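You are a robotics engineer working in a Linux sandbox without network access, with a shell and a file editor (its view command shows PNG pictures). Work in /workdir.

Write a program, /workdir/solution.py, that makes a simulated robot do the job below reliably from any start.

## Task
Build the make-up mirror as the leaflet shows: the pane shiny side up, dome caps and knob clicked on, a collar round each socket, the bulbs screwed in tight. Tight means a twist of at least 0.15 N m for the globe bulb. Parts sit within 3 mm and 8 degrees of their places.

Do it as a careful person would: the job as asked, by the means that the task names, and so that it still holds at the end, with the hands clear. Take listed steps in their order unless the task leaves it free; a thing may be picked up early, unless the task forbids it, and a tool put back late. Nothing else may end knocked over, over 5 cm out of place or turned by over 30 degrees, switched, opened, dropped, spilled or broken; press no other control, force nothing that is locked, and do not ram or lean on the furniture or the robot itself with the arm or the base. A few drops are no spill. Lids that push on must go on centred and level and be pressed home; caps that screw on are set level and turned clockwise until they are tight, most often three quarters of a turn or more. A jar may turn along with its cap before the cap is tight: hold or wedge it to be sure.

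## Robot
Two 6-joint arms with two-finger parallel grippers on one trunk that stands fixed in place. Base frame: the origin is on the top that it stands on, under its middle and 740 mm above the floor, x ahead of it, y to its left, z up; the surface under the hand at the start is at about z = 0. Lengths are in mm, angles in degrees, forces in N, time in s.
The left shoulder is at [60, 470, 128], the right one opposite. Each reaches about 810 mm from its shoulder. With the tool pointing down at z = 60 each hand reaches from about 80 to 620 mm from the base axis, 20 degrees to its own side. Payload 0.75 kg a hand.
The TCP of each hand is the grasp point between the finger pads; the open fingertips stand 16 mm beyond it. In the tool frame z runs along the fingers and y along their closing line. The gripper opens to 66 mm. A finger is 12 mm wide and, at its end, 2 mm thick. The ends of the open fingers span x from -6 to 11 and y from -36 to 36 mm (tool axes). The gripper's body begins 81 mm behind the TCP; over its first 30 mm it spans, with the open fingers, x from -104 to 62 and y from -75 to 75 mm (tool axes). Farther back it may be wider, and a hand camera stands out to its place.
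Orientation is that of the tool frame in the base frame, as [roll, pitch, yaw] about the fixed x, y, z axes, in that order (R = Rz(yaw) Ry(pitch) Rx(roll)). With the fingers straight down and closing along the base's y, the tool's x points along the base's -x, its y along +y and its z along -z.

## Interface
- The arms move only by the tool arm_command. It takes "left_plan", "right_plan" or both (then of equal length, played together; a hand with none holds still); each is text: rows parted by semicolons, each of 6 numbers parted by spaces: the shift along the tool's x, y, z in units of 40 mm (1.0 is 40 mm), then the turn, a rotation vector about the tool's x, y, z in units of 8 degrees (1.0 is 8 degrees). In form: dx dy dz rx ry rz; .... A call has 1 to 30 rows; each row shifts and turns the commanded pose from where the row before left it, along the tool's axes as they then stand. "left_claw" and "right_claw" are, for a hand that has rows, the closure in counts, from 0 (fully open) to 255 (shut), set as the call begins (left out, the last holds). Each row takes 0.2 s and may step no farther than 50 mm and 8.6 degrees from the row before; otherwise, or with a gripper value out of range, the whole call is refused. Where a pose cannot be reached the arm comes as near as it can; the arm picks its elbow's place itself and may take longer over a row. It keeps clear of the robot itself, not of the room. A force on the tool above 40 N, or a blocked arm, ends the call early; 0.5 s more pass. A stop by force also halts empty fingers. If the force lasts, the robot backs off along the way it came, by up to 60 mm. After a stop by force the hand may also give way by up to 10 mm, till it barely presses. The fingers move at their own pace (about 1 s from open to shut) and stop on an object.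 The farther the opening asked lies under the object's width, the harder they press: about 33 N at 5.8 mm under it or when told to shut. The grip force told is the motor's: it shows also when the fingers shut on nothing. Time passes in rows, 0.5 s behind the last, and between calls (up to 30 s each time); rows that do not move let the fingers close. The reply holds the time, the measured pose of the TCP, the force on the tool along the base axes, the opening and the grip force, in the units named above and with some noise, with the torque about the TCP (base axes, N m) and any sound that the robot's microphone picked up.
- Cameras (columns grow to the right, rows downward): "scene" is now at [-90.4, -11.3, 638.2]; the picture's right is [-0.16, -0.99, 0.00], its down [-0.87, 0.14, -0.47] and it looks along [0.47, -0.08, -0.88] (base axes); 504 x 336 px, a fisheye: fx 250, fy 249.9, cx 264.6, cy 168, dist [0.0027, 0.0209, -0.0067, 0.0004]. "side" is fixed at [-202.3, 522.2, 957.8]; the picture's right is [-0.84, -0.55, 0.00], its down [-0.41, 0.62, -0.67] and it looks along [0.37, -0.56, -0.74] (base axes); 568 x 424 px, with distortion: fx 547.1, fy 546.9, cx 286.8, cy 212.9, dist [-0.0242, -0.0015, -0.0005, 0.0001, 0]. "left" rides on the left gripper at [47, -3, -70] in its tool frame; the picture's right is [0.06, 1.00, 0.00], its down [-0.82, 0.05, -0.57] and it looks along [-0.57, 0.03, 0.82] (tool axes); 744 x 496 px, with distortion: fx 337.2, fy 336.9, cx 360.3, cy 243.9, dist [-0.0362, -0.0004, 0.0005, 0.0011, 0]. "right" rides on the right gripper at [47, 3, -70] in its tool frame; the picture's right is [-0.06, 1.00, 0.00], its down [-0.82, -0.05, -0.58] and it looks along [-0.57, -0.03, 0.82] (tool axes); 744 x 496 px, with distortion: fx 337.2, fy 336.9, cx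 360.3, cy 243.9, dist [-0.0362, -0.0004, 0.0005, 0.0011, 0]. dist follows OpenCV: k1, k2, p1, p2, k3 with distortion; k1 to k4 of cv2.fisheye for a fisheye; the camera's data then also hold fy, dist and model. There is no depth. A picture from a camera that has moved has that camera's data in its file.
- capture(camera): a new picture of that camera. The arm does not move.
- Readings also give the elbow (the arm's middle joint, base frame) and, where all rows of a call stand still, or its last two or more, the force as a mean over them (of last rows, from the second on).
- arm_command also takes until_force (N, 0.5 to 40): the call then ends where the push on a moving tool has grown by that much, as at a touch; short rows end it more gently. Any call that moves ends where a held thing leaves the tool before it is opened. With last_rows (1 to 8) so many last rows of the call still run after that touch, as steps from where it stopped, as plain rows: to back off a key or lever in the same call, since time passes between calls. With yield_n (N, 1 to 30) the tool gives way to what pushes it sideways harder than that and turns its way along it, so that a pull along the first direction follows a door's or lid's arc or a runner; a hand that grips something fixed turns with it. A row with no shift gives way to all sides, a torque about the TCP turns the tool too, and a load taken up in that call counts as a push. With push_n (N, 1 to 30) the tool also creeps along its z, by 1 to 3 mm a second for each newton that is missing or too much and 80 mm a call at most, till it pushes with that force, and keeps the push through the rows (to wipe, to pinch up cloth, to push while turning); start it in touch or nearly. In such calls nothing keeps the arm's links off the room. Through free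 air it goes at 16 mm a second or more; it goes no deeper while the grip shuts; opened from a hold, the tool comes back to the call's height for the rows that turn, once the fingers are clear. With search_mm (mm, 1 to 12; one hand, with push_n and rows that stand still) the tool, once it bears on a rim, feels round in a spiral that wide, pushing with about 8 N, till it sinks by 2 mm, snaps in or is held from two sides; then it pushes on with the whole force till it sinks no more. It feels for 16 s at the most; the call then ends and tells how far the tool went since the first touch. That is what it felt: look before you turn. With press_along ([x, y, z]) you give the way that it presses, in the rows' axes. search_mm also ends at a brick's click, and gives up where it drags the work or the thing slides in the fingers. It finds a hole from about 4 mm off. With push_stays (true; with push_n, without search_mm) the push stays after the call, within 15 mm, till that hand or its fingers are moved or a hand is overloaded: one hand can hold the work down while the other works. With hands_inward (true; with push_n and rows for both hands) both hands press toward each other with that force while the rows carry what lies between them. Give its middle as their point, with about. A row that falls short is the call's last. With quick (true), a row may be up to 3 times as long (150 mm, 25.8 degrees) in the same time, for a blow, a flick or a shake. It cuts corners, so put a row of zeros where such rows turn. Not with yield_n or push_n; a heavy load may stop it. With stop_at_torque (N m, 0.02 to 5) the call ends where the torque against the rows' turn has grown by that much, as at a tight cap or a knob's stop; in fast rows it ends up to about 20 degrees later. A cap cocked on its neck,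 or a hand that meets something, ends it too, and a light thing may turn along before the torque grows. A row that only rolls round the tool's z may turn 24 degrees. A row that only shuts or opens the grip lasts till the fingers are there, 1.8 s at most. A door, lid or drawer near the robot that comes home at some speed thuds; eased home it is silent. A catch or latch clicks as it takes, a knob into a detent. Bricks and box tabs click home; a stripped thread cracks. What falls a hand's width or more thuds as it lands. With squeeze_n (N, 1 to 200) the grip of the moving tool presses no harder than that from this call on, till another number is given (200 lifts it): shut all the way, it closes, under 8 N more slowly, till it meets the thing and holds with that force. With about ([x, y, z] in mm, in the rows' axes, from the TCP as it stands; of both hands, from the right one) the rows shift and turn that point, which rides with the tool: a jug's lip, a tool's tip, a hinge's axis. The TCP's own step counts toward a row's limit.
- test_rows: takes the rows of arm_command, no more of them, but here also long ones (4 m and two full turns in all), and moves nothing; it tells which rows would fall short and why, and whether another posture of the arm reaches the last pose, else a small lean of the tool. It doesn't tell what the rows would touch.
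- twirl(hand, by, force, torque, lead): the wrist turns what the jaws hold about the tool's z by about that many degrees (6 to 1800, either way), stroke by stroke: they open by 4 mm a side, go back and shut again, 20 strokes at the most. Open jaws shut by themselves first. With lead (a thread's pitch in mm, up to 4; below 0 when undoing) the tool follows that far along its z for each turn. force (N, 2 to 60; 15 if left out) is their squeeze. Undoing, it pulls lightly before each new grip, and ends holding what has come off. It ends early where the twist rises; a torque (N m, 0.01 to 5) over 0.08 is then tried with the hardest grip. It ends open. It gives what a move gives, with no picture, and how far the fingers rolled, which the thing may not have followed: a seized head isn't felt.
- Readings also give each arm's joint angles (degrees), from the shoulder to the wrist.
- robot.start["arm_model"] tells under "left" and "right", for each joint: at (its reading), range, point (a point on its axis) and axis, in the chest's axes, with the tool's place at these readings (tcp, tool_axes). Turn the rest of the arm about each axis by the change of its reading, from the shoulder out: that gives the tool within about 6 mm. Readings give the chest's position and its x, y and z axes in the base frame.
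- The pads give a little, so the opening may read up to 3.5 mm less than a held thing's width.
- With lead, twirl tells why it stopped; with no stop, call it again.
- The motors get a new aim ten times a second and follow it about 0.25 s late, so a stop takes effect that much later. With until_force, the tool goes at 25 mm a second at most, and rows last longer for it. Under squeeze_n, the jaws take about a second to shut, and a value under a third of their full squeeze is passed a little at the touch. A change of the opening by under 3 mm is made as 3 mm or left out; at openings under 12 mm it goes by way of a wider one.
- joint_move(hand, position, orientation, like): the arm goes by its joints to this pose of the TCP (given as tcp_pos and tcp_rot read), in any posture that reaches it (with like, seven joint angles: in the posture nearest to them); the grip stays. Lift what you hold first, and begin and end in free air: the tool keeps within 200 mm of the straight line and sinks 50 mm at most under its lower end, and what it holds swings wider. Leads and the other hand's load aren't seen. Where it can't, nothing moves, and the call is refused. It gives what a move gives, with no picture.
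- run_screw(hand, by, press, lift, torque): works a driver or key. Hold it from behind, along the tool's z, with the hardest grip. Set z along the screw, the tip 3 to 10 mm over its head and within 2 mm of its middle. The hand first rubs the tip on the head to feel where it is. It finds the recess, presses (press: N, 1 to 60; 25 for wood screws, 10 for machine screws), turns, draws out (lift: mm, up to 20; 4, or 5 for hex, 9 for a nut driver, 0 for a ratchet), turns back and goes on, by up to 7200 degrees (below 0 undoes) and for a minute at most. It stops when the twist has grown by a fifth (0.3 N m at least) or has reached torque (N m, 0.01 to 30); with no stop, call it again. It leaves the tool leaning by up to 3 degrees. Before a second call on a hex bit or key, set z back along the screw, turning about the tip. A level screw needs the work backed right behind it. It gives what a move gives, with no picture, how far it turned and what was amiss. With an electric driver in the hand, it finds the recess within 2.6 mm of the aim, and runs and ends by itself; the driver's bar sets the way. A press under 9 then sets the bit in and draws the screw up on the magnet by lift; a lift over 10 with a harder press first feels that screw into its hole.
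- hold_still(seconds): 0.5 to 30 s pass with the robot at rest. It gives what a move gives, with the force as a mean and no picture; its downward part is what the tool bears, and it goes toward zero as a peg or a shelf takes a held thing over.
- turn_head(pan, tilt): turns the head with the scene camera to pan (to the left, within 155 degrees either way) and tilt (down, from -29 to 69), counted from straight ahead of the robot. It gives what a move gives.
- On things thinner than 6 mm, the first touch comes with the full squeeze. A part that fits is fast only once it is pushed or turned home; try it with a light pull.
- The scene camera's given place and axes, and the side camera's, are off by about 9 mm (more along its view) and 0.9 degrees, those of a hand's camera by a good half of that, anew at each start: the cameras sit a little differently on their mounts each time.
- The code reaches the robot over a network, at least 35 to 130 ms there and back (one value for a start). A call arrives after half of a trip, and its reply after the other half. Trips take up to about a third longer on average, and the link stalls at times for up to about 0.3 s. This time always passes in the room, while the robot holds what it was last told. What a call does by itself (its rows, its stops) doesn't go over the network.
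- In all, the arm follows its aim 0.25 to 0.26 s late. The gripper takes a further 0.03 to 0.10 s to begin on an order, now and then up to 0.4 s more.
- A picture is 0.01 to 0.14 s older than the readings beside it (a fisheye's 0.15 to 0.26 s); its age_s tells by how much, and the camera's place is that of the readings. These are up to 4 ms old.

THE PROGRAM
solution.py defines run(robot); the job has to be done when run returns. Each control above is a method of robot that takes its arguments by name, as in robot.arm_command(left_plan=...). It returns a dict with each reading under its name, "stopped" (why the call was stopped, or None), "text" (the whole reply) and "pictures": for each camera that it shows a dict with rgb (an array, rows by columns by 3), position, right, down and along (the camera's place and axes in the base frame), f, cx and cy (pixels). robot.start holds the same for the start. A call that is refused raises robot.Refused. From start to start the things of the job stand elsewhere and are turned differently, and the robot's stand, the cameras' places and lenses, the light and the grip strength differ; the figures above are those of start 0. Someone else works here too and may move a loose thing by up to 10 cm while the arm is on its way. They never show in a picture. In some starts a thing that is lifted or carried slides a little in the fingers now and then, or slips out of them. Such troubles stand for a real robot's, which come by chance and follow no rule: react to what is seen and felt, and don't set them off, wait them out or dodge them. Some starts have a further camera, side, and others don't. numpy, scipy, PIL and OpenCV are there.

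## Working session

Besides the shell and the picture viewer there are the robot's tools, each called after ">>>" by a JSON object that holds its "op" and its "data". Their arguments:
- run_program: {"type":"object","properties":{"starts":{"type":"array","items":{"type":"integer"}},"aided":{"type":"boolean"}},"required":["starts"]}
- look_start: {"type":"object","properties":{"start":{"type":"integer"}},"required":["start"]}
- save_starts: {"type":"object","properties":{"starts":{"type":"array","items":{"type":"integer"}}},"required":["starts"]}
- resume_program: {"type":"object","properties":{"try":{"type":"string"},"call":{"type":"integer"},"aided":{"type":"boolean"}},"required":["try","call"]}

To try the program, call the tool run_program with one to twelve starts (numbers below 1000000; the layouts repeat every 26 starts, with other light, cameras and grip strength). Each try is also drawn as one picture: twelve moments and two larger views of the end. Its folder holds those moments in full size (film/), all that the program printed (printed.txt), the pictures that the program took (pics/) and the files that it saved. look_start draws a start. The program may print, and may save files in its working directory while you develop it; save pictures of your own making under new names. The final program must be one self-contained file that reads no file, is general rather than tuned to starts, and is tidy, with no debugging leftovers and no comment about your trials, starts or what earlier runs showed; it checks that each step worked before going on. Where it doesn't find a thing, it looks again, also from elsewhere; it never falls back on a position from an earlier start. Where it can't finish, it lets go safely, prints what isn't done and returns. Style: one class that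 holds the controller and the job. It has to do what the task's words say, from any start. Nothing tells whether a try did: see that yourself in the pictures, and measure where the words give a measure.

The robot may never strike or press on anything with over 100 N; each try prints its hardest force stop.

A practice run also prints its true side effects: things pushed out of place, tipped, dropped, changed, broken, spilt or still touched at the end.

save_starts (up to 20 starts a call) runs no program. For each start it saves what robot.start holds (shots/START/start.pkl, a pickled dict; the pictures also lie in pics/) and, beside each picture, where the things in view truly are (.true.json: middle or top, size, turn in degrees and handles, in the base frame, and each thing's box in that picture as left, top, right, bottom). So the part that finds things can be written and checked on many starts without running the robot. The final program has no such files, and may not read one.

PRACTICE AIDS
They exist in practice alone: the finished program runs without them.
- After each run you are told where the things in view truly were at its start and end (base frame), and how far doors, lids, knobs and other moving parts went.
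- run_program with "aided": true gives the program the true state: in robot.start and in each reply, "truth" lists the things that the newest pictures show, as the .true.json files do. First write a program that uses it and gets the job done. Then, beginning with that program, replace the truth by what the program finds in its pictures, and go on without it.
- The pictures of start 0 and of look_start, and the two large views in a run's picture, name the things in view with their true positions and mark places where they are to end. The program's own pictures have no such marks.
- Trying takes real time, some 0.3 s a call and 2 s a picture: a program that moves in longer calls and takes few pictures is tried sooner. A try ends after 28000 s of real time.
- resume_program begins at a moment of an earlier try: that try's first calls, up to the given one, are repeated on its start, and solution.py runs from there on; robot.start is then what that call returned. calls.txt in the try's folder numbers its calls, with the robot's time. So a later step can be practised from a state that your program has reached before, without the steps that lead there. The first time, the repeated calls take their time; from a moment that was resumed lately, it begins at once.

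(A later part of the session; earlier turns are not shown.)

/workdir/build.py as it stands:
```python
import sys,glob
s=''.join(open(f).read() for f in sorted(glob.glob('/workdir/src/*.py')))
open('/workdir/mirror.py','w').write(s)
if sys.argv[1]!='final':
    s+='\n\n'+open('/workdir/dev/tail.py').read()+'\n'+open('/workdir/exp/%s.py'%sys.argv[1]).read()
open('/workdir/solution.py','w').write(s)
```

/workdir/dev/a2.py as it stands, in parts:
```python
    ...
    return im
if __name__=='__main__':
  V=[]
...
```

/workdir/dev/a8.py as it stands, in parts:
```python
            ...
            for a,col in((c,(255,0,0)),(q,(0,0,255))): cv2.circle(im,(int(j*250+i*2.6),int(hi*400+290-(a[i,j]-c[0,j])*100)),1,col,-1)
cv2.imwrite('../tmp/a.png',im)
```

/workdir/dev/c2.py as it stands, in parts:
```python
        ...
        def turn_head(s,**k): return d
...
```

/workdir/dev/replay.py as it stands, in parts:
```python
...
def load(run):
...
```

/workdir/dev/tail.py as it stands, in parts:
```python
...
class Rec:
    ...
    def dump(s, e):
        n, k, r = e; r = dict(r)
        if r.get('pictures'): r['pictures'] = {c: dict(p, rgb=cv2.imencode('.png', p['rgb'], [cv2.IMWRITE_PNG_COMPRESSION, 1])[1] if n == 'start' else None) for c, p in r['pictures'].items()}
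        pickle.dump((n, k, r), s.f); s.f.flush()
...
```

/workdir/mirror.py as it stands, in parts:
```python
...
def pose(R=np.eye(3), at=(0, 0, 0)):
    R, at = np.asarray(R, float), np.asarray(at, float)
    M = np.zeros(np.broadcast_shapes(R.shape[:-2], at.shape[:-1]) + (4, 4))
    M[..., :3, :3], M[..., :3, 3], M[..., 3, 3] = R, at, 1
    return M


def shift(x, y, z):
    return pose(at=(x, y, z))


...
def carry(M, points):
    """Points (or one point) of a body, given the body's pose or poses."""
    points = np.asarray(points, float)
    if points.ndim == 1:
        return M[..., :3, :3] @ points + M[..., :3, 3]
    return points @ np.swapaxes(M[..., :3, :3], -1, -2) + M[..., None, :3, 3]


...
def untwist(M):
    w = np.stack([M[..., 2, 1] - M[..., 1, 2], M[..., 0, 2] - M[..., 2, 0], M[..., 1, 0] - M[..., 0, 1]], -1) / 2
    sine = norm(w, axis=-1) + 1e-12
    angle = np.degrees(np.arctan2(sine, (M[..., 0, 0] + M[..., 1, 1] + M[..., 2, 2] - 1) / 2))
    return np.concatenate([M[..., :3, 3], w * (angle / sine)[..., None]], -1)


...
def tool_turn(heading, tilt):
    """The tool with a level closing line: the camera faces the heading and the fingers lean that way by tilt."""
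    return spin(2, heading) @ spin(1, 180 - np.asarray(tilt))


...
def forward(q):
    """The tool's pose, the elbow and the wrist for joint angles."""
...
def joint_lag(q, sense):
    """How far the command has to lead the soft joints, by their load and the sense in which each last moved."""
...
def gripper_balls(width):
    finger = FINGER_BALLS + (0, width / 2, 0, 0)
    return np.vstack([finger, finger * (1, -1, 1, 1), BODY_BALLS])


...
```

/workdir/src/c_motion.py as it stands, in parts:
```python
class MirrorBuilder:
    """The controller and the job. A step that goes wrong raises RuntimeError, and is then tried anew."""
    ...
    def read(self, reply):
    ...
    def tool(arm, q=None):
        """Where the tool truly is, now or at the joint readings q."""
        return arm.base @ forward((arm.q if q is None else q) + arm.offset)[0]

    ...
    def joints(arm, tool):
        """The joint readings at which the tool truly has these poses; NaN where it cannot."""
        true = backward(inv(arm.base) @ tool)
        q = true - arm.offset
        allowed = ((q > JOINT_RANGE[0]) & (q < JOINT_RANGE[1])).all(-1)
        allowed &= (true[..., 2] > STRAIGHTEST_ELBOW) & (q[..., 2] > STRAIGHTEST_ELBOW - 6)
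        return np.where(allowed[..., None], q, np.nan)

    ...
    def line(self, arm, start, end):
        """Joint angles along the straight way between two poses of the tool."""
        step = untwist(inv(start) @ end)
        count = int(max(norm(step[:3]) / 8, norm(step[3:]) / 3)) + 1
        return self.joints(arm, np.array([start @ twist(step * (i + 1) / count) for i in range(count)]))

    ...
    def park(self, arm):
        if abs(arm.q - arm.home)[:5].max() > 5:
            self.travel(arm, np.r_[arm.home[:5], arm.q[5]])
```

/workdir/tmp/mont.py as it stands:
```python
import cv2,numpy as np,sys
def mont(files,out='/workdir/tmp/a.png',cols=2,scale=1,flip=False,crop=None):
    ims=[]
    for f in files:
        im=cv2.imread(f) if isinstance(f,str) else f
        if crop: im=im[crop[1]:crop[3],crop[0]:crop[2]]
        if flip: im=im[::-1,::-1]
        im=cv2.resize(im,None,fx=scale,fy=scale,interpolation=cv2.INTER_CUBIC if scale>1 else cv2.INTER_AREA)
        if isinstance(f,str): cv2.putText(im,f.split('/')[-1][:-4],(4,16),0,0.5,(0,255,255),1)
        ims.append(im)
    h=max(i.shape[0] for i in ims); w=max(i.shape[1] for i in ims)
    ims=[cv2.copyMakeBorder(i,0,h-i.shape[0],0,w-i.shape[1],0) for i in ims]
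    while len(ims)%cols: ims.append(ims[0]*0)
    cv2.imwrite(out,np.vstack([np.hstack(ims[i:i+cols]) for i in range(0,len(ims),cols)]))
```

View /workdir/tmp/a.png

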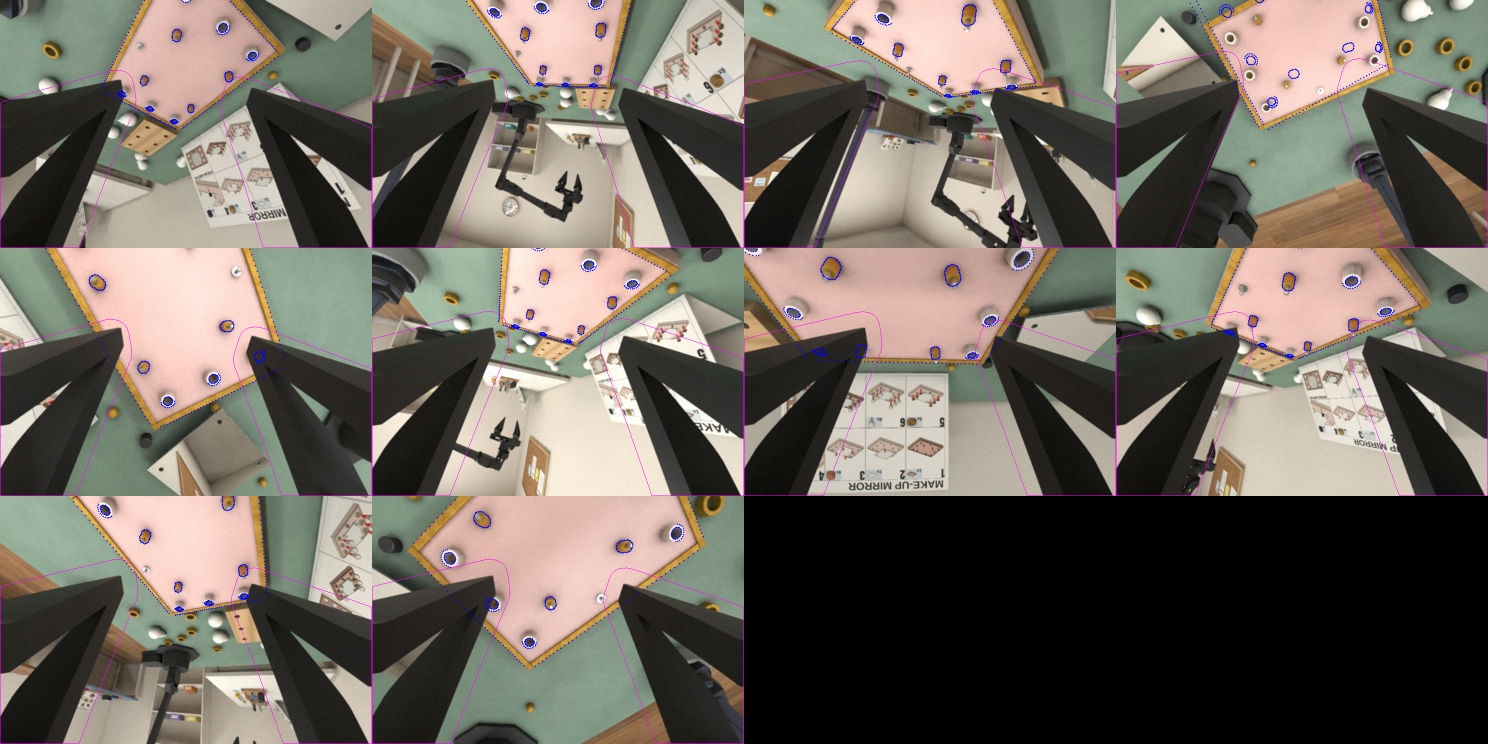

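```bash
cd /workdir; cat > exp/keep.py <<'E'
def run(robot):
    b = MirrorBuilder(robot); rng = np.random.default_rng(int(abs(b.left.q.sum())*100)); out = []
    for arm in b.arms: b.park(arm)
    b.read(robot.turn_head(pan=0, tilt=58))
    for i in range(260):
        arm = b.arms[i % 2]; c0 = arm.q + joint_lag(arm.q, arm.sense)
        while True:
            p = np.array([rng.uniform(-50, 330), arm.side*rng.uniform(-150, 800 if i % 8 < 2 else 330), rng.choice([10, rng.uniform(10, 380)])])
            q = b.joints(arm, pose(tool_turn(rng.uniform(0, 360), rng.uniform(-45, 45)), p))
            if np.isfinite(q).all(): break
        via = b.joints(arm, shift(100, 40*arm.side, 40) @ b.tool(arm, q)) if i % 8 > 1 else q
        via = via if np.isfinite(via).all() else q
        path = np.vstack([np.linspace(c0, via, 9)[:-1], np.linspace(via, q, 22)]); T = forward(path)[0]
        rows = untwist(inv(T[:-1]) @ T[1:]) / (40, 40, 40, 8, 8, 8)
        try: r = robot.test_rows(**{arm.name + '_plan': '; '.join(' '.join('%.5f' % v for v in row) for row in rows)})
        except robot.Refused as e: print(e); continue
        out.append((arm.side, path, r['text']))
        if i < 4: print(r['text'][:500])
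    pickle.dump(out, open('keep.pkl', 'wb'))
E
python build.py keep
```

```text
(no output)
```

>>> {"op": "run_program", "data": {"starts": [6,0]}}

```text
start 6: the program ran to its end; ended at 24 s after 263 calls; force stops 0; side effects: none; picture: runs/010_start6/film.png
truly, at the start (base frame, mm): mirror frame middle [345.0, 50.0, 31.0], turned -90.0 degrees; mirror pane middle [415.0, 349.0, 33.0], turned -74.0 degrees; socket collar middle [86.0, -333.0, 8.0], turned -109.0 degrees; socket collar middle [256.0, -173.0, 8.0], turned -25.0 degrees; socket collar middle [159.0, -312.0, 8.0], turned -91.0 degrees; socket collar middle [82.0, -105.0, 8.0], turned 63.0 degrees; socket collar middle [220.0, -270.0, 8.0], turned 169.0 degrees; socket collar middle [268.0, -442.0, 8.0], turned -78.0 degrees; dome cap middle [124.0, 303.0, 8.0], turned 8.0 degrees; dome cap middle [358.0, 253.0, 8.0], turned -151.0 degrees; dome cap middle [530.0, 171.0, 8.0], turned -19.0 degrees; dome cap middle [330.0, 486.0, 8.0], turned -158.0 degrees; dimmer knob middle [507.0, 251.0, 9.0], turned -17.0 degrees; globe bulb middle [321.0, -215.0, 18.0], turned -114.0 degrees; globe bulb middle [625.0, -304.0, 18.0], turned 107.0 degrees; globe bulb middle [96.0, -238.0, 18.0], turned -73.0 degrees
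truly, at the end (base frame, mm): mirror frame middle [345.0, 50.0, 31.0], turned -90.0 degrees; mirror pane middle [415.0, 349.0, 33.0], turned -74.0 degrees; socket collar middle [86.0, -333.0, 8.0], turned -109.0 degrees; socket collar middle [256.0, -173.0, 8.0], turned -25.0 degrees; socket collar middle [159.0, -312.0, 8.0], turned -91.0 degrees; socket collar middle [82.0, -105.0, 8.0], turned 63.0 degrees; socket collar middle [220.0, -270.0, 8.0], turned 169.0 degrees; socket collar middle [268.0, -442.0, 8.0], turned -78.0 degrees; dome cap middle [124.0, 303.0, 8.0], turned 8.0 degrees; dome cap middle [358.0, 253.0, 8.0], turned -151.0 degrees; dome cap middle [530.0, 171.0, 8.0], turned -19.0 degrees; dome cap middle [330.0, 486.0, 8.0], turned -158.0 degrees; dimmer knob middle [507.0, 251.0, 9.0], turned -17.0 degrees; globe bulb middle [321.0, -215.0, 18.0], turned -114.0 degrees; globe bulb middle [625.0, -304.0, 18.0], turned 107.0 degrees; globe bulb middle [96.0, -238.0, 18.0], turned -73.0 degrees
every row is in reach
right hand would fall short: row 8, 9, 10, 11, 12, 13, 14, 15, 16, 17, 18, 19, 20, 21, 22, 23, 24, 25, 26, 27, 28, 29 (row 8: the arm would meet the robot's body; short by 12.0 mm and 1.0 degrees; no clear posture reaches the last pose from here; it does with the tool turned by [-16.0, 15.0, 20.0] degrees about the base axes)
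every row is in reach
right hand would fall short: row 7, 8, 9, 10, 11, 12, 13, 14, 15, 16, 17, 18, 19, 20, 21, 22, 23, 24, 25, 26, 27, 28, 29 (row 7: the arm would meet the robot's body; short by 71.0 mm and 41.0 degrees; no clear posture reaches the last pose from here)

start 0: the program ran to its end; ended at 43 s after 263 calls; force stops 0; side effects: none; picture: runs/010_start0/film.png
truly, at the start (base frame, mm): mirror frame middle [326.0, -133.0, 31.0], turned -89.0 degrees; mirror pane middle [456.0, 193.0, 33.0], turned -88.0 degrees; socket collar middle [188.0, -418.0, 8.0], turned 68.0 degrees; socket collar middle [655.0, -400.0, 8.0], turned 86.0 degrees; socket collar middle [270.0, -423.0, 8.0], turned -12.0 degrees; socket collar middle [61.0, -234.0, 8.0], turned -155.0 degrees; socket collar middle [438.0, -651.0, 8.0], turned -72.0 degrees; socket collar middle [177.0, -613.0, 8.0], turned 61.0 degrees; dome cap middle [111.0, -127.0, 8.0], turned 49.0 degrees; dome cap middle [174.0, 94.0, 8.0], turned 177.0 degrees; dome cap middle [69.0, 141.0, 8.0], turned 53.0 degrees; dome cap middle [262.0, 118.0, 8.0], turned 88.0 degrees; dimmer knob middle [323.0, 188.0, 9.0], turned 58.0 degrees; globe bulb middle [650.0, -491.0, 18.0], turned 145.0 degrees; globe bulb middle [256.0, -519.0, 18.0], turned -90.0 degrees; globe bulb middle [288.0, -674.0, 18.0], turned 5.0 degrees
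truly, at the end (base frame, mm): mirror frame middle [326.0, -133.0, 31.0], turned -89.0 degrees; mirror pane middle [456.0, 193.0, 33.0], turned -88.0 degrees; socket collar middle [188.0, -418.0, 8.0], turned 68.0 degrees; socket collar middle [655.0, -400.0, 8.0], turned 86.0 degrees; socket collar middle [270.0, -423.0, 8.0], turned -12.0 degrees; socket collar middle [61.0, -234.0, 8.0], turned -155.0 degrees; socket collar middle [438.0, -651.0, 8.0], turned -72.0 degrees; socket collar middle [177.0, -613.0, 8.0], turned 61.0 degrees; dome cap middle [111.0, -127.0, 8.0], turned 49.0 degrees; dome cap middle [174.0, 94.0, 8.0], turned 177.0 degrees; dome cap middle [69.0, 141.0, 8.0], turned 53.0 degrees; dome cap middle [262.0, 118.0, 8.0], turned 88.0 degrees; dimmer knob middle [323.0, 188.0, 9.0], turned 58.0 degrees; globe bulb middle [650.0, -491.0, 18.0], turned 145.0 degrees; globe bulb middle [256.0, -519.0, 18.0], turned -90.0 degrees; globe bulb middle [288.0, -674.0, 18.0], turned 5.0 degrees
left hand would fall short: row 8, 9, 10, 11, 12, 13, 14, 15, 16, 17, 18, 19, 20, 21, 22, 23, 24, 25, 26, 27, 28, 29 (row 8: the arm would meet the robot's body; short by 33.0 mm and 8.0 degrees; no clear posture reaches the last pose from here; it does with the tool turned by [-9.0, 12.0, 0.0] degrees about the base axes)
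right hand would fall short: row 8, 9, 10, 11, 12, 13, 14, 15, 16, 17, 18, 19, 20, 21, 22, 23, 24, 25, 26, 27, 28, 29 (row 8: the arm would meet the robot's body; short by 56.0 mm and 15.0 degrees; no clear posture reaches the last pose from here; it does with the tool turned by [20.0, 22.0, -1.0] degrees about the base axes)
left hand would fall short: row 28, 29 (row 28: the arm would meet the robot's body; short by 3.0 mm and 0.0 degrees; no clear posture reaches the last pose from here; it does with the tool turned by [2.0, 15.0, -2.0] degrees about the base axes)
every row is in reach
```

```bash
cd /workdir/dev; cat > k1.py <<'E'
from replay import *; from mirror import *; import re
import matplotlib; matplotlib.use('Agg'); import matplotlib.pyplot as plt
D=[]
for run in('010_start6','010_start0'):
    for side,path,t in pickle.load(open(f'../runs/{run}/keep.pkl','rb')):
        m=re.search(r'short: row (\d+)',t); k=int(m.group(1)) if m else None
        why=re.search(r'\(row \d+: ([^;]*);',t); D.append((side,path,k,why.group(1) if why else None))
from collections import Counter; print(Counter(d[3] for d in D))
def pts(side,q):
    T,e,w=forward(q); s=np.array([60,470*side,128]); return shift(*s)@T,e+s,w+s
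if __name__=='__main__':
  fig,ax=plt.subplots(2,3,figsize=(16,10))
  ok=[];bad=[]
  for side,path,k,why in D:
    for i,q in enumerate(path):
        T,e,w=pts(side,q); row=np.r_[T[:3,3],w,carry(T,(0,0,-100))]*np.tile([1,side,1],3)
        if k is None or i<k: ok.append(row)
        elif i==k and 'body' in why: bad.append(row)
  ok=np.array(ok); bad=np.array(bad)
  for j in range(3):
    for r,(a,b) in enumerate(((0,1),(0,2))):
        m=lambda X:X if r==0 else X[abs(X[:,3*j+1])<130]
        ax[r,j].plot(m(ok)[:,3*j+a],m(ok)[:,3*j+b],'g.',ms=2); ax[r,j].plot(m(bad)[:,3*j+a],m(bad)[:,3*j+b],'r.',ms=5); ax[r,j].set_aspect(1); ax[r,j].grid(); ax[r,j].set_title(['tcp','wrist','body'][j])
  plt.tight_layout(); plt.savefig('../tmp/a.png',dpi=85)
E
python k1.py
```

```text
Traceback (most recent call last):
  File "/workdir/dev/k1.py", line 2, in <module>
    import matplotlib; matplotlib.use('Agg'); import matplotlib.pyplot as plt
    ^^^^^^^^^^^^^^^^^
ModuleNotFoundError: No module named 'matplotlib'
```

View /workdir/tmp/a.png

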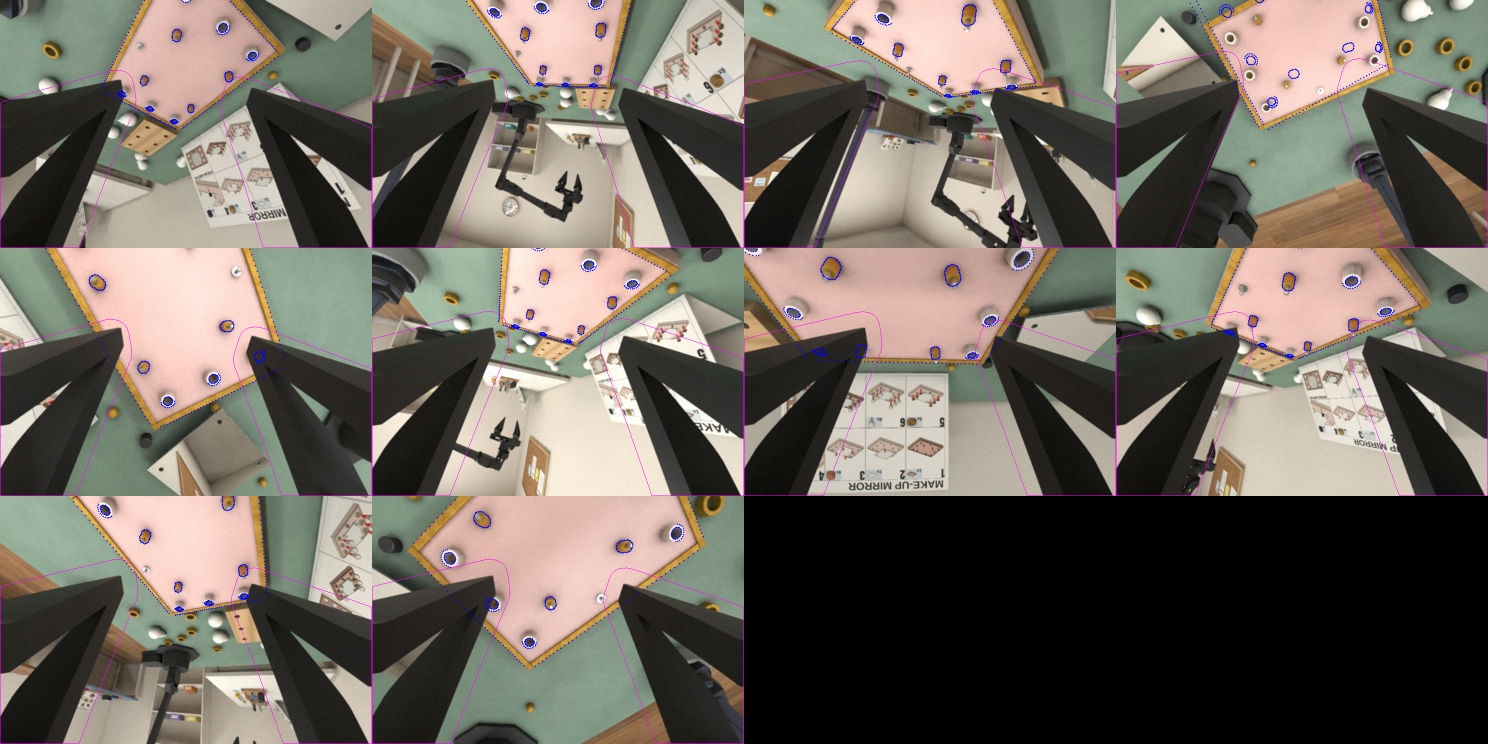

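```bash
cd /workdir/dev; python - <<'E'
s=open('k1.py').read().replace("import matplotlib; matplotlib.use('Agg'); import matplotlib.pyplot as plt\n","").replace("  fig,ax=plt.subplots(2,3,figsize=(16,10))\n","")
s=s[:s.index('  for j in range(3):')]+'''  out=[]
  for r,(a,b) in enumerate(((0,1),(0,2))):
    for j in range(3):
        m=lambda X:X if r==0 else X[abs(X[:,3*j+1])<130]
        im=np.full((500,400,3),255,np.uint8); f=lambda x,y:(int((x+150)/2),int(400-y/2))
        for g in range(-200,900,100): cv2.line(im,f(g,-200),f(g,900),(200,)*3 if g else (0,0,0)); cv2.line(im,f(-200,g),f(900,g),(200,)*3 if g else (0,0,0))
        for p in m(ok): cv2.circle(im,f(p[3*j+a],p[3*j+b]),0,(0,160,0))
        for p in m(bad): cv2.circle(im,f(p[3*j+a],p[3*j+b]),2,(0,0,255),-1)
        out.append(im)
  mont(out,cols=3)
'''
open('k1.py','w').write(s)
E
python k1.py
```

```text
Counter({None: 269, "the arm would meet the robot's body": 251})
```

View /workdir/tmp/a.png

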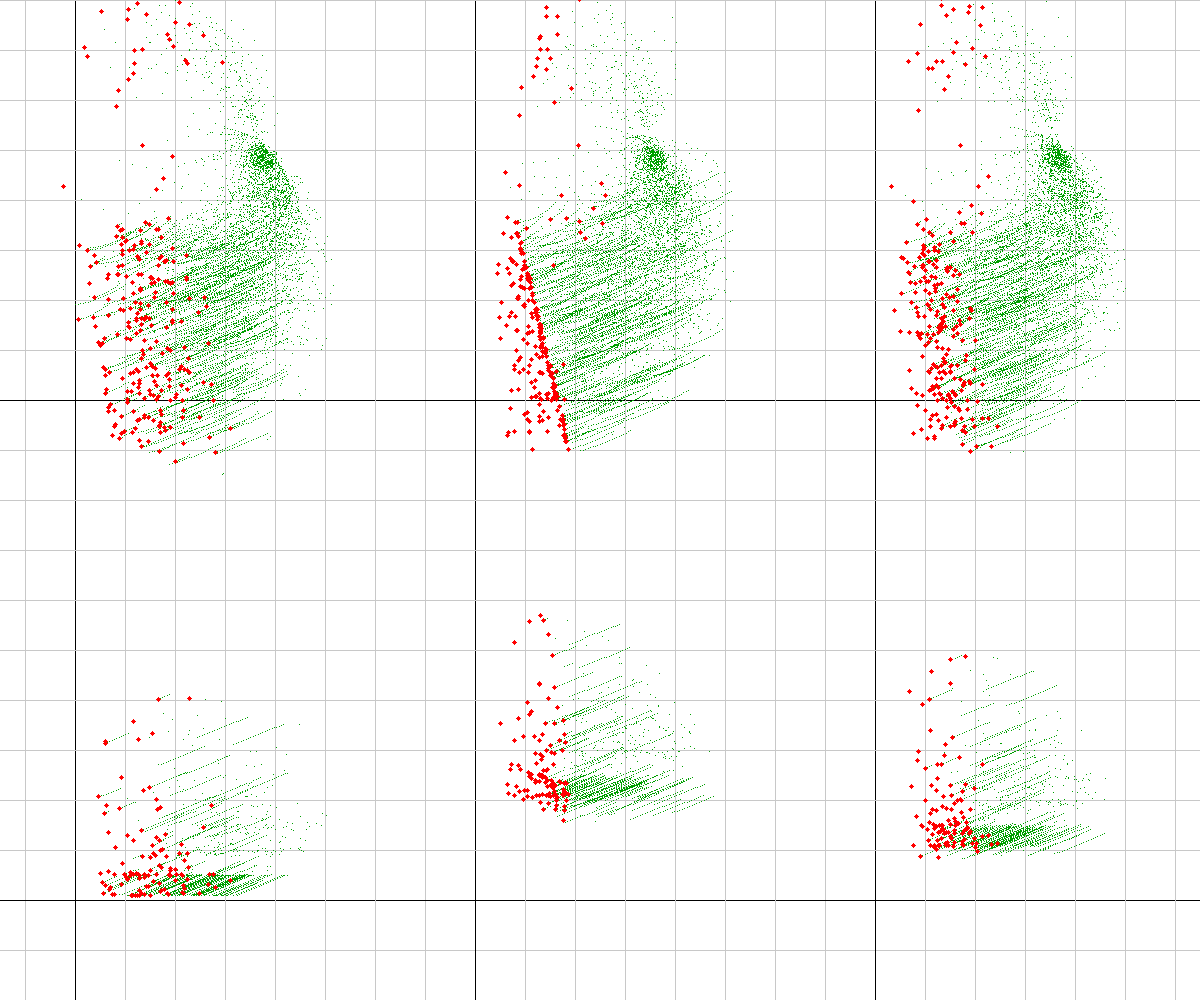

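```bash
cd /workdir/dev; python - <<'E'
from k1 import *
np.set_printoptions(precision=1,suppress=True)
for side in(1,-1):
  for sg in(1,-1):
    ok=[q[0]*sg for s,p,k,w in D if s==side for q in p[:k]]; bad=sorted(p[k][0]*sg for s,p,k,w in D if s==side and k and p[k][0]*sg>72)
    print(side,sg,np.sort(ok)[-5:],np.array(bad[:8]))
for s,p,k,w in D:
    if k and abs(p[k][0])<77:
        T,e,wr=pts(s,p[k]); print(s,p[k-1].round(),p[k].round(),T[:3,3].round(),wr.round(),carry(T,(-82,0,-124)).round())
ok=np.array([q for s,p,k,w in D for q in p[:k]]); print(ok.min(0),ok.max(0)); print(ok[np.argsort(-ok[:,2])[:60:5]].round())
E
```

```text
Counter({None: 269, "the arm would meet the robot's body": 251})
1 1 [63.7 63.7 64.1 64.1 64.3] [72.3 73.2 74.5 74.6 74.8 74.8]
1 -1 [77.3 77.5 77.6 77.7 77.9] [76.  77.4 77.4 77.4 77.5 77.5 77.5 77.5]
-1 1 [77.6 77.7 77.7 77.7 78.2] [73.8 75.8 77.1 77.1 77.1 77.1 77.1 77.2]
-1 -1 [63.2 64.2 64.8 64.9 66.2] [72.5 72.9 73.3 75.2 78.1]
-1 [ 63.  23. 101.  53.  51.  70.] [ 74.  29. 104.  60.  43.  72.] [79. 21. 10.] [176. -71. 159.] [184. -78.  47.]
1 [ 63. -16. 130.   1.  76. -17.] [ 73. -17. 140.   1.  70. -10.] [107. 641.  74.] [124. 683. 269.] [127. 747. 177.]
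-1 [-65.  -6. 145. -53.  47. 118.] [-73.  -5. 154. -60.  39. 127.] [  19. -705.   10.] [ 116. -648.  175.] [  21. -704.  159.]
-1 [-54. -11. 112.  17.  86.  43.] [-68. -11. 122.  23.  79.  41.] [ 225. -673.  143.] [ 164. -731.  325.] [ 157. -778.  224.]
-1 [-14. -23. 146.  -5.  74.   5.] [-15. -25. 156.  -6.  69.  -3.] [ 136. -510.   40.] [ 207. -508.  227.] [ 256. -521.  128.]
1 [  62.  -26.  114.  -12.   74. -107.] [  72.  -29.  120.  -15.   68. -118.] [190. 721. 234.] [123. 667. 415.] [ 74. 673. 314.]
-1 [-63. -12. 127.  -0.  76.  19.] [-73. -12. 137.   0.  71.  13.] [ 116. -652.   72.] [ 131. -702.  265.] [ 130. -762.  171.]
-1 [ 39. -29. 150.  10.  60. -97.] [ 41. -29. 150.  10.  59. -96.] [ 164. -342.   66.] [ 183. -363.  264.] [ 122. -294.  201.]
1 [ 49. -20.  96.   5. 106. -28.] [ 67. -23. 102.   8. 107. -17.] [119. 674. 287.] [150. 682. 484.] [144. 761. 405.]
1 [-47. -59. 144. -26. 110.  97.] [-55. -66. 153. -30. 111. 118.] [-23. 427. 155.] [ 89. 429. 321.] [-22. 427. 304.]
-1 [-60.  -6. 130.  54.  65.  41.] [-70.  -5. 140.  64.  56.  38.] [ 296. -675.   91.] [ 146. -701.  220.] [ 158. -725.  112.]
-1 [-44.  -5. 142. -23.  65. -18.] [-49.  -4. 151. -27.  59. -28.] [  87. -619.   10.] [ 193. -623.  180.] [ 222. -625.   72.]
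1 [-34.  -4. 138. -27.  73. -27.] [-42.  -2. 148. -31.  67. -24.] [ 93. 311.  30.] [221. 324. 183.] [235. 320.  72.]
-1 [-60.   7. 105.   7.  88. -86.] [ -70.   11.  110.    8.   85. -113.] [ 185. -730.   79.] [ 188. -821.  257.] [ 249. -739.  213.]
1 [ 58.  -1.  90.  21. 110.  22.] [ 66.   1.  92.  24. 111.  35.] [105. 760. 246.] [208. 803. 411.] [223. 829. 304.]
1 [ 62. -14.  84. -17. 108. -73.] [ 75. -15.  84. -22. 108. -79.] [198. 707. 351.] [129. 724. 538.] [ 92. 762. 440.]
-1 [ 12. -13. 135. -14.  79. 123.] [ 17. -13. 146. -17.  74. 137.] [ 196. -486.   55.] [ 260. -408.  228.] [ 213. -506.  202.]
-1 [-46. -13. 149. -58.  38. -55.] [-51. -13. 159. -67.  28. -70.] [ 135. -702.   20.] [ 160. -594.  186.] [ 166. -568.   78.]
-1 [ 60. -36. 141.   3.  74.  70.] [ 71. -40. 151.   4.  69.  73.] [  90. -340.   89.] [ 103. -343.  289.] [ 180. -346.  208.]
-1 [-61. -41. 112.  -3. 104.  56.] [-73. -48. 120.  -4. 104.  57.] [  82. -586.  267.] [  90. -570.  466.] [  33. -638.  397.]
-1 [ -64.    7.  105.   11.   73. -100.] [ -72.   10.  108.   12.   68. -122.] [ 209. -794.   77.] [ 177. -826.  272.] [ 246. -757.  216.]
1 [-24. -31. 149. -21.  56.  64.] [-29. -34. 159. -25.  49.  81.] [167. 340.  50.] [172. 409. 238.] [165. 306. 195.]
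-1 [ -63.    9.  108.   12.   77. -101.] [ -72.   13.  112.   14.   72. -126.] [ 201. -754.   47.] [ 176. -821.  233.] [ 239. -740.  190.]
1 [-25. -17. 147. -13.  62. 141.] [-26. -17. 147. -13.  62. 140.] [187. 363.  48.] [237. 382. 240.] [145. 347. 190.]
1 [ 64.  -8. 124.  28.  61.  28.] [ 75.  -7. 132.  34.  52.  44.] [ 53. 776.  83.] [131. 728. 260.] [176. 764. 165.]
-1 [-61.  -7. 108.  26.  82. -49.] [-71.  -6. 113.  31.  77. -69.] [ 258. -730.  173.] [ 165. -768.  346.] [ 273. -770.  315.]
1 [ 64.   6. 104.   9.  84. -99.] [  75.   10.  109.   11.   80. -119.] [107. 782.  84.] [158. 830. 271.] [ 61. 801. 224.]
-1 [-57. -18. 132.  22.  55.  75.] [-67. -19. 142.  27.  45.  86.] [ 221. -679.   84.] [ 143. -661.  267.] [  98. -684.  167.]
-1 [-66.   2. 116.  -6.  61. -58.] [-75.   5. 121.  -7.  53. -71.] [ 125. -793.   47.] [ 143. -785.  246.] [ 218. -788.  163.]
-1 [  75.   36.   85.   28.   86. -139.] [  76.   36.   85.   28.   86. -139.] [ 68. -55.  21.] [179.  -2. 179.] [ 79. -50. 170.]
1 [-29. -22. 135. -10.  77.  96.] [-37. -24. 146. -13.  72. 115.] [148. 351.  76.] [209. 356. 267.] [121. 309. 217.]
1 [-30.   2. 145. -31.  66. -25.] [-31.   2. 146. -32.  65. -25.] [133. 316.  19.] [255. 353. 172.] [269. 356.  61.]
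-1 [-54.   0.  95.  11.  95. -45.] [-68.   5.  99.  15.  91. -67.] [ 229. -752.  163.] [ 200. -819.  349.] [ 292. -800.  289.]
1 [-75.  26. 101. -45.  49.  98.] [-76.  26. 101. -45.  49.  98.] [ 71. -10.  26.] [163.  56. 190.] [ 73.  -8. 174.]
-1 [ 35.  -4. 142. -17.  69. -13.] [ 42.  -2. 151. -19.  64. -17.] [ 177. -444.   10.] [ 211. -335.  174.] [ 218. -312.   65.]
1 [-63.  -4. 146. -13.  64. -16.] [-64.  -4. 146. -13.  64. -16.] [ 82. 328.  17.] [157. 269. 193.] [184. 246.  87.]
1 [ 61.  -2. 133.  32.  69.  23.] [ 70.  -1. 141.  37.  63.  27.] [ 26. 688.  37.] [145. 700. 196.] [162. 719.  88.]
1 [ 64.  -4. 115.   0.  67. -71.] [ 75.  -2. 122.   0.  59. -86.] [143. 772.  82.] [142. 767. 282.] [ 65. 797. 207.]
1 [-48. -15. 162. -37.  23.  53.] [-50. -14. 162. -25.  23.  39.] [150. 311. -14.] [151. 360. 179.] [182. 268. 125.]
1 [ -8. -12. 140.  -8.  73.  -8.] [-11. -12. 150.  -9.  68.  -9.] [163. 421.  34.] [252. 432. 212.] [292. 432. 107.]
[ -77.9  -66.4   28.7 -112.9   17.7 -169.5] [ 78.2  61.4 162.1 123.7 121.8 170.2]
[[ 78. -20. 162. -55.  29.  97.]
 [ 67. -24. 162. -50.  25.  81.]
 [ 58. -27. 162. -46.  22.  69.]
 [-42. -17. 161. -74.  23.  95.]
 [-12. -18. 160.  28.  22. -54.]
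 [-12. -18. 160.  28.  22. -54.]
 [-12. -18. 160.  28.  22. -54.]
 [-12. -18. 160.  28.  22. -54.]
 [-78. -27. 158.  40.  31. -73.]
 [ 48.  -0. 156. 124.  26.  29.]
 [-64.  -8. 156.  66.  27.  71.]
 [-60. -21. 155.  -3.  40.  22.]]
```

```bash
cd /workdir/dev; python - <<'E'
from k1 import *
np.set_printoptions(precision=1,suppress=True)
B=gripper_balls(66)
def P(s,q):
    T,e,w=pts(s,q); return carry(T,B[:,:3])*[1,s,1]
ok=np.array([P(s,q) for s,p,k,w in D for q in p[:k]]); okq=np.array([q for s,p,k,w in D for q in p[:k]])
bad=np.array([P(s,p[k]) for s,p,k,w in D if k and -77<p[k][0]*s<65]); badq=[p[k] for s,p,k,w in D if k and -77<p[k][0]*s<65]
for name,c in(('base',(60,470)),('mast',(0,0))):
    print(name)
    for lo,hi in((0,30),(30,60),(60,90),(90,120),(120,150),(150,180),(180,220),(220,260),(260,320),(320,500)):
        r=np.hypot(ok[...,0]-c[0],ok[...,1]-c[1])-B[:,3]; k=(ok[...,2]>lo)&(ok[...,2]<hi); print('  ',lo,np.sort(np.where(k,r,999).min(1))[:6])
for p,q in zip(bad,badq):
    c=(60,470) if p[0,1]>200 else (0,0); r=np.hypot(p[:,0]-c[0],p[:,1]-c[1])-B[:,3]; print(q.round(),c,[(int(r[i]),int(p[i,2])) for i in np.argsort(r)[:4]])
E
```

```text
Counter({None: 269, "the arm would meet the robot's body": 251})
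base
   0 [111.5 112.3 113.2 114.1 115.1 116.1]
   30 [108.6 115.1 115.6 116.2 116.6 116.8]
   60 [ 99.5 101.1 102.7 104.4 106.1 112.5]
   90 [104.7 105.5 106.3 107.2 107.8 107.8]
   120 [89.2 89.2 89.2 89.2 89.2 89.2]
   150 [10.9 10.9 10.9 10.9 10.9 10.9]
   180 [10.2 10.2 10.2 10.2 10.2 10.2]
   220 [10.2 10.2 10.2 10.2 10.2 10.2]
   260 [-3.3 -3.3 -3.3 -3.3 -3.3 -3.3]
   320 [-4.4 -4.4 -4.4 -4.4 -4.4 -4.4]
mast
   0 [50.3 55.4 56.9 60.5 62.  63.2]
   30 [56.6 57.4 60.5 61.6 62.8 65.1]
   60 [59.  63.3 63.8 64.1 68.1 68.4]
   90 [62.9 67.8 68.3 69.1 69.8 70.5]
   120 [66.1 68.5 71.2 73.3 73.7 75. ]
   150 [44.1 46.4 48.7 53.4 64.3 69.3]
   180 [45.  48.6 50.8 52.3 55.4 56.1]
   220 [76.8 77.  81.  81.8 82.  82.7]
   260 [58.5 62.3 66.2 70.3 74.  74. ]
   320 [42.2 47.3 52.3 57.3 62.4 67.4]
[ 74.  29. 104.  60.  43.  72.] (0, 0) [(43, 4), (44, 10), (46, 0), (47, 14)]
[-15. -25. 156.  -6.  69.  -3.] (60, 470) [(46, 132), (67, 27), (68, 34), (69, 138)]
[ 41. -29. 150.  10.  59. -96.] (60, 470) [(82, 159), (86, 162), (92, 125), (103, 98)]
[-55. -66. 153. -30. 111. 118.] (60, 470) [(4, 228), (5, 269), (7, 228), (10, 321)]
[-49.  -4. 151. -27.  59. -28.] (60, 470) [(93, 62), (94, 95), (98, 38), (105, 24)]
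[-42.  -2. 148. -31.  67. -24.] (60, 470) [(102, 75), (103, 106), (107, 53), (114, 41)]
[ 17. -13. 146. -17.  74. 137.] (60, 470) [(90, 155), (90, 90), (91, 113), (95, 74)]
[-51. -13. 159. -67.  28. -70.] (60, 470) [(110, 77), (119, 186), (135, 89), (137, 103)]
[ 71. -40. 151.   4.  69.  73.] (60, 470) [(52, 183), (62, 148), (63, 181), (73, 121)]
[-29. -34. 159. -25.  49.  81.] (60, 470) [(76, 135), (87, 237), (95, 105), (96, 135)]
[-26. -17. 147. -13.  62. 140.] (60, 470) [(102, 143), (114, 104), (115, 189), (118, 79)]
[  76.   36.   85.   28.   86. -139.] (0, 0) [(51, 46), (51, 16), (52, 10), (52, 22)]
[-37. -24. 146. -13.  72. 115.] (60, 470) [(83, 180), (88, 139), (90, 173), (93, 114)]
[-31.   2. 146. -32.  65. -25.] (60, 470) [(111, 66), (112, 97), (115, 44), (122, 31)]
[-76.  26. 101. -45.  49.  98.] (0, 0) [(39, 174), (45, 13), (46, 20), (49, 10)]
[ 42.  -2. 151. -19.  64. -17.] (60, 470) [(81, 9), (81, 37), (81, 2), (82, 14)]
[-64.  -4. 146. -13.  64. -16.] (60, 470) [(110, 7), (111, 14), (113, 21), (115, 46)]
[-50. -14. 162. -25.  23.  39.] (60, 470) [(99, 50), (102, 179), (116, 67), (121, 117)]
[-11. -12. 150.  -9.  68.  -9.] (60, 470) [(86, 127), (87, 23), (89, 30), (93, 37)]
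```

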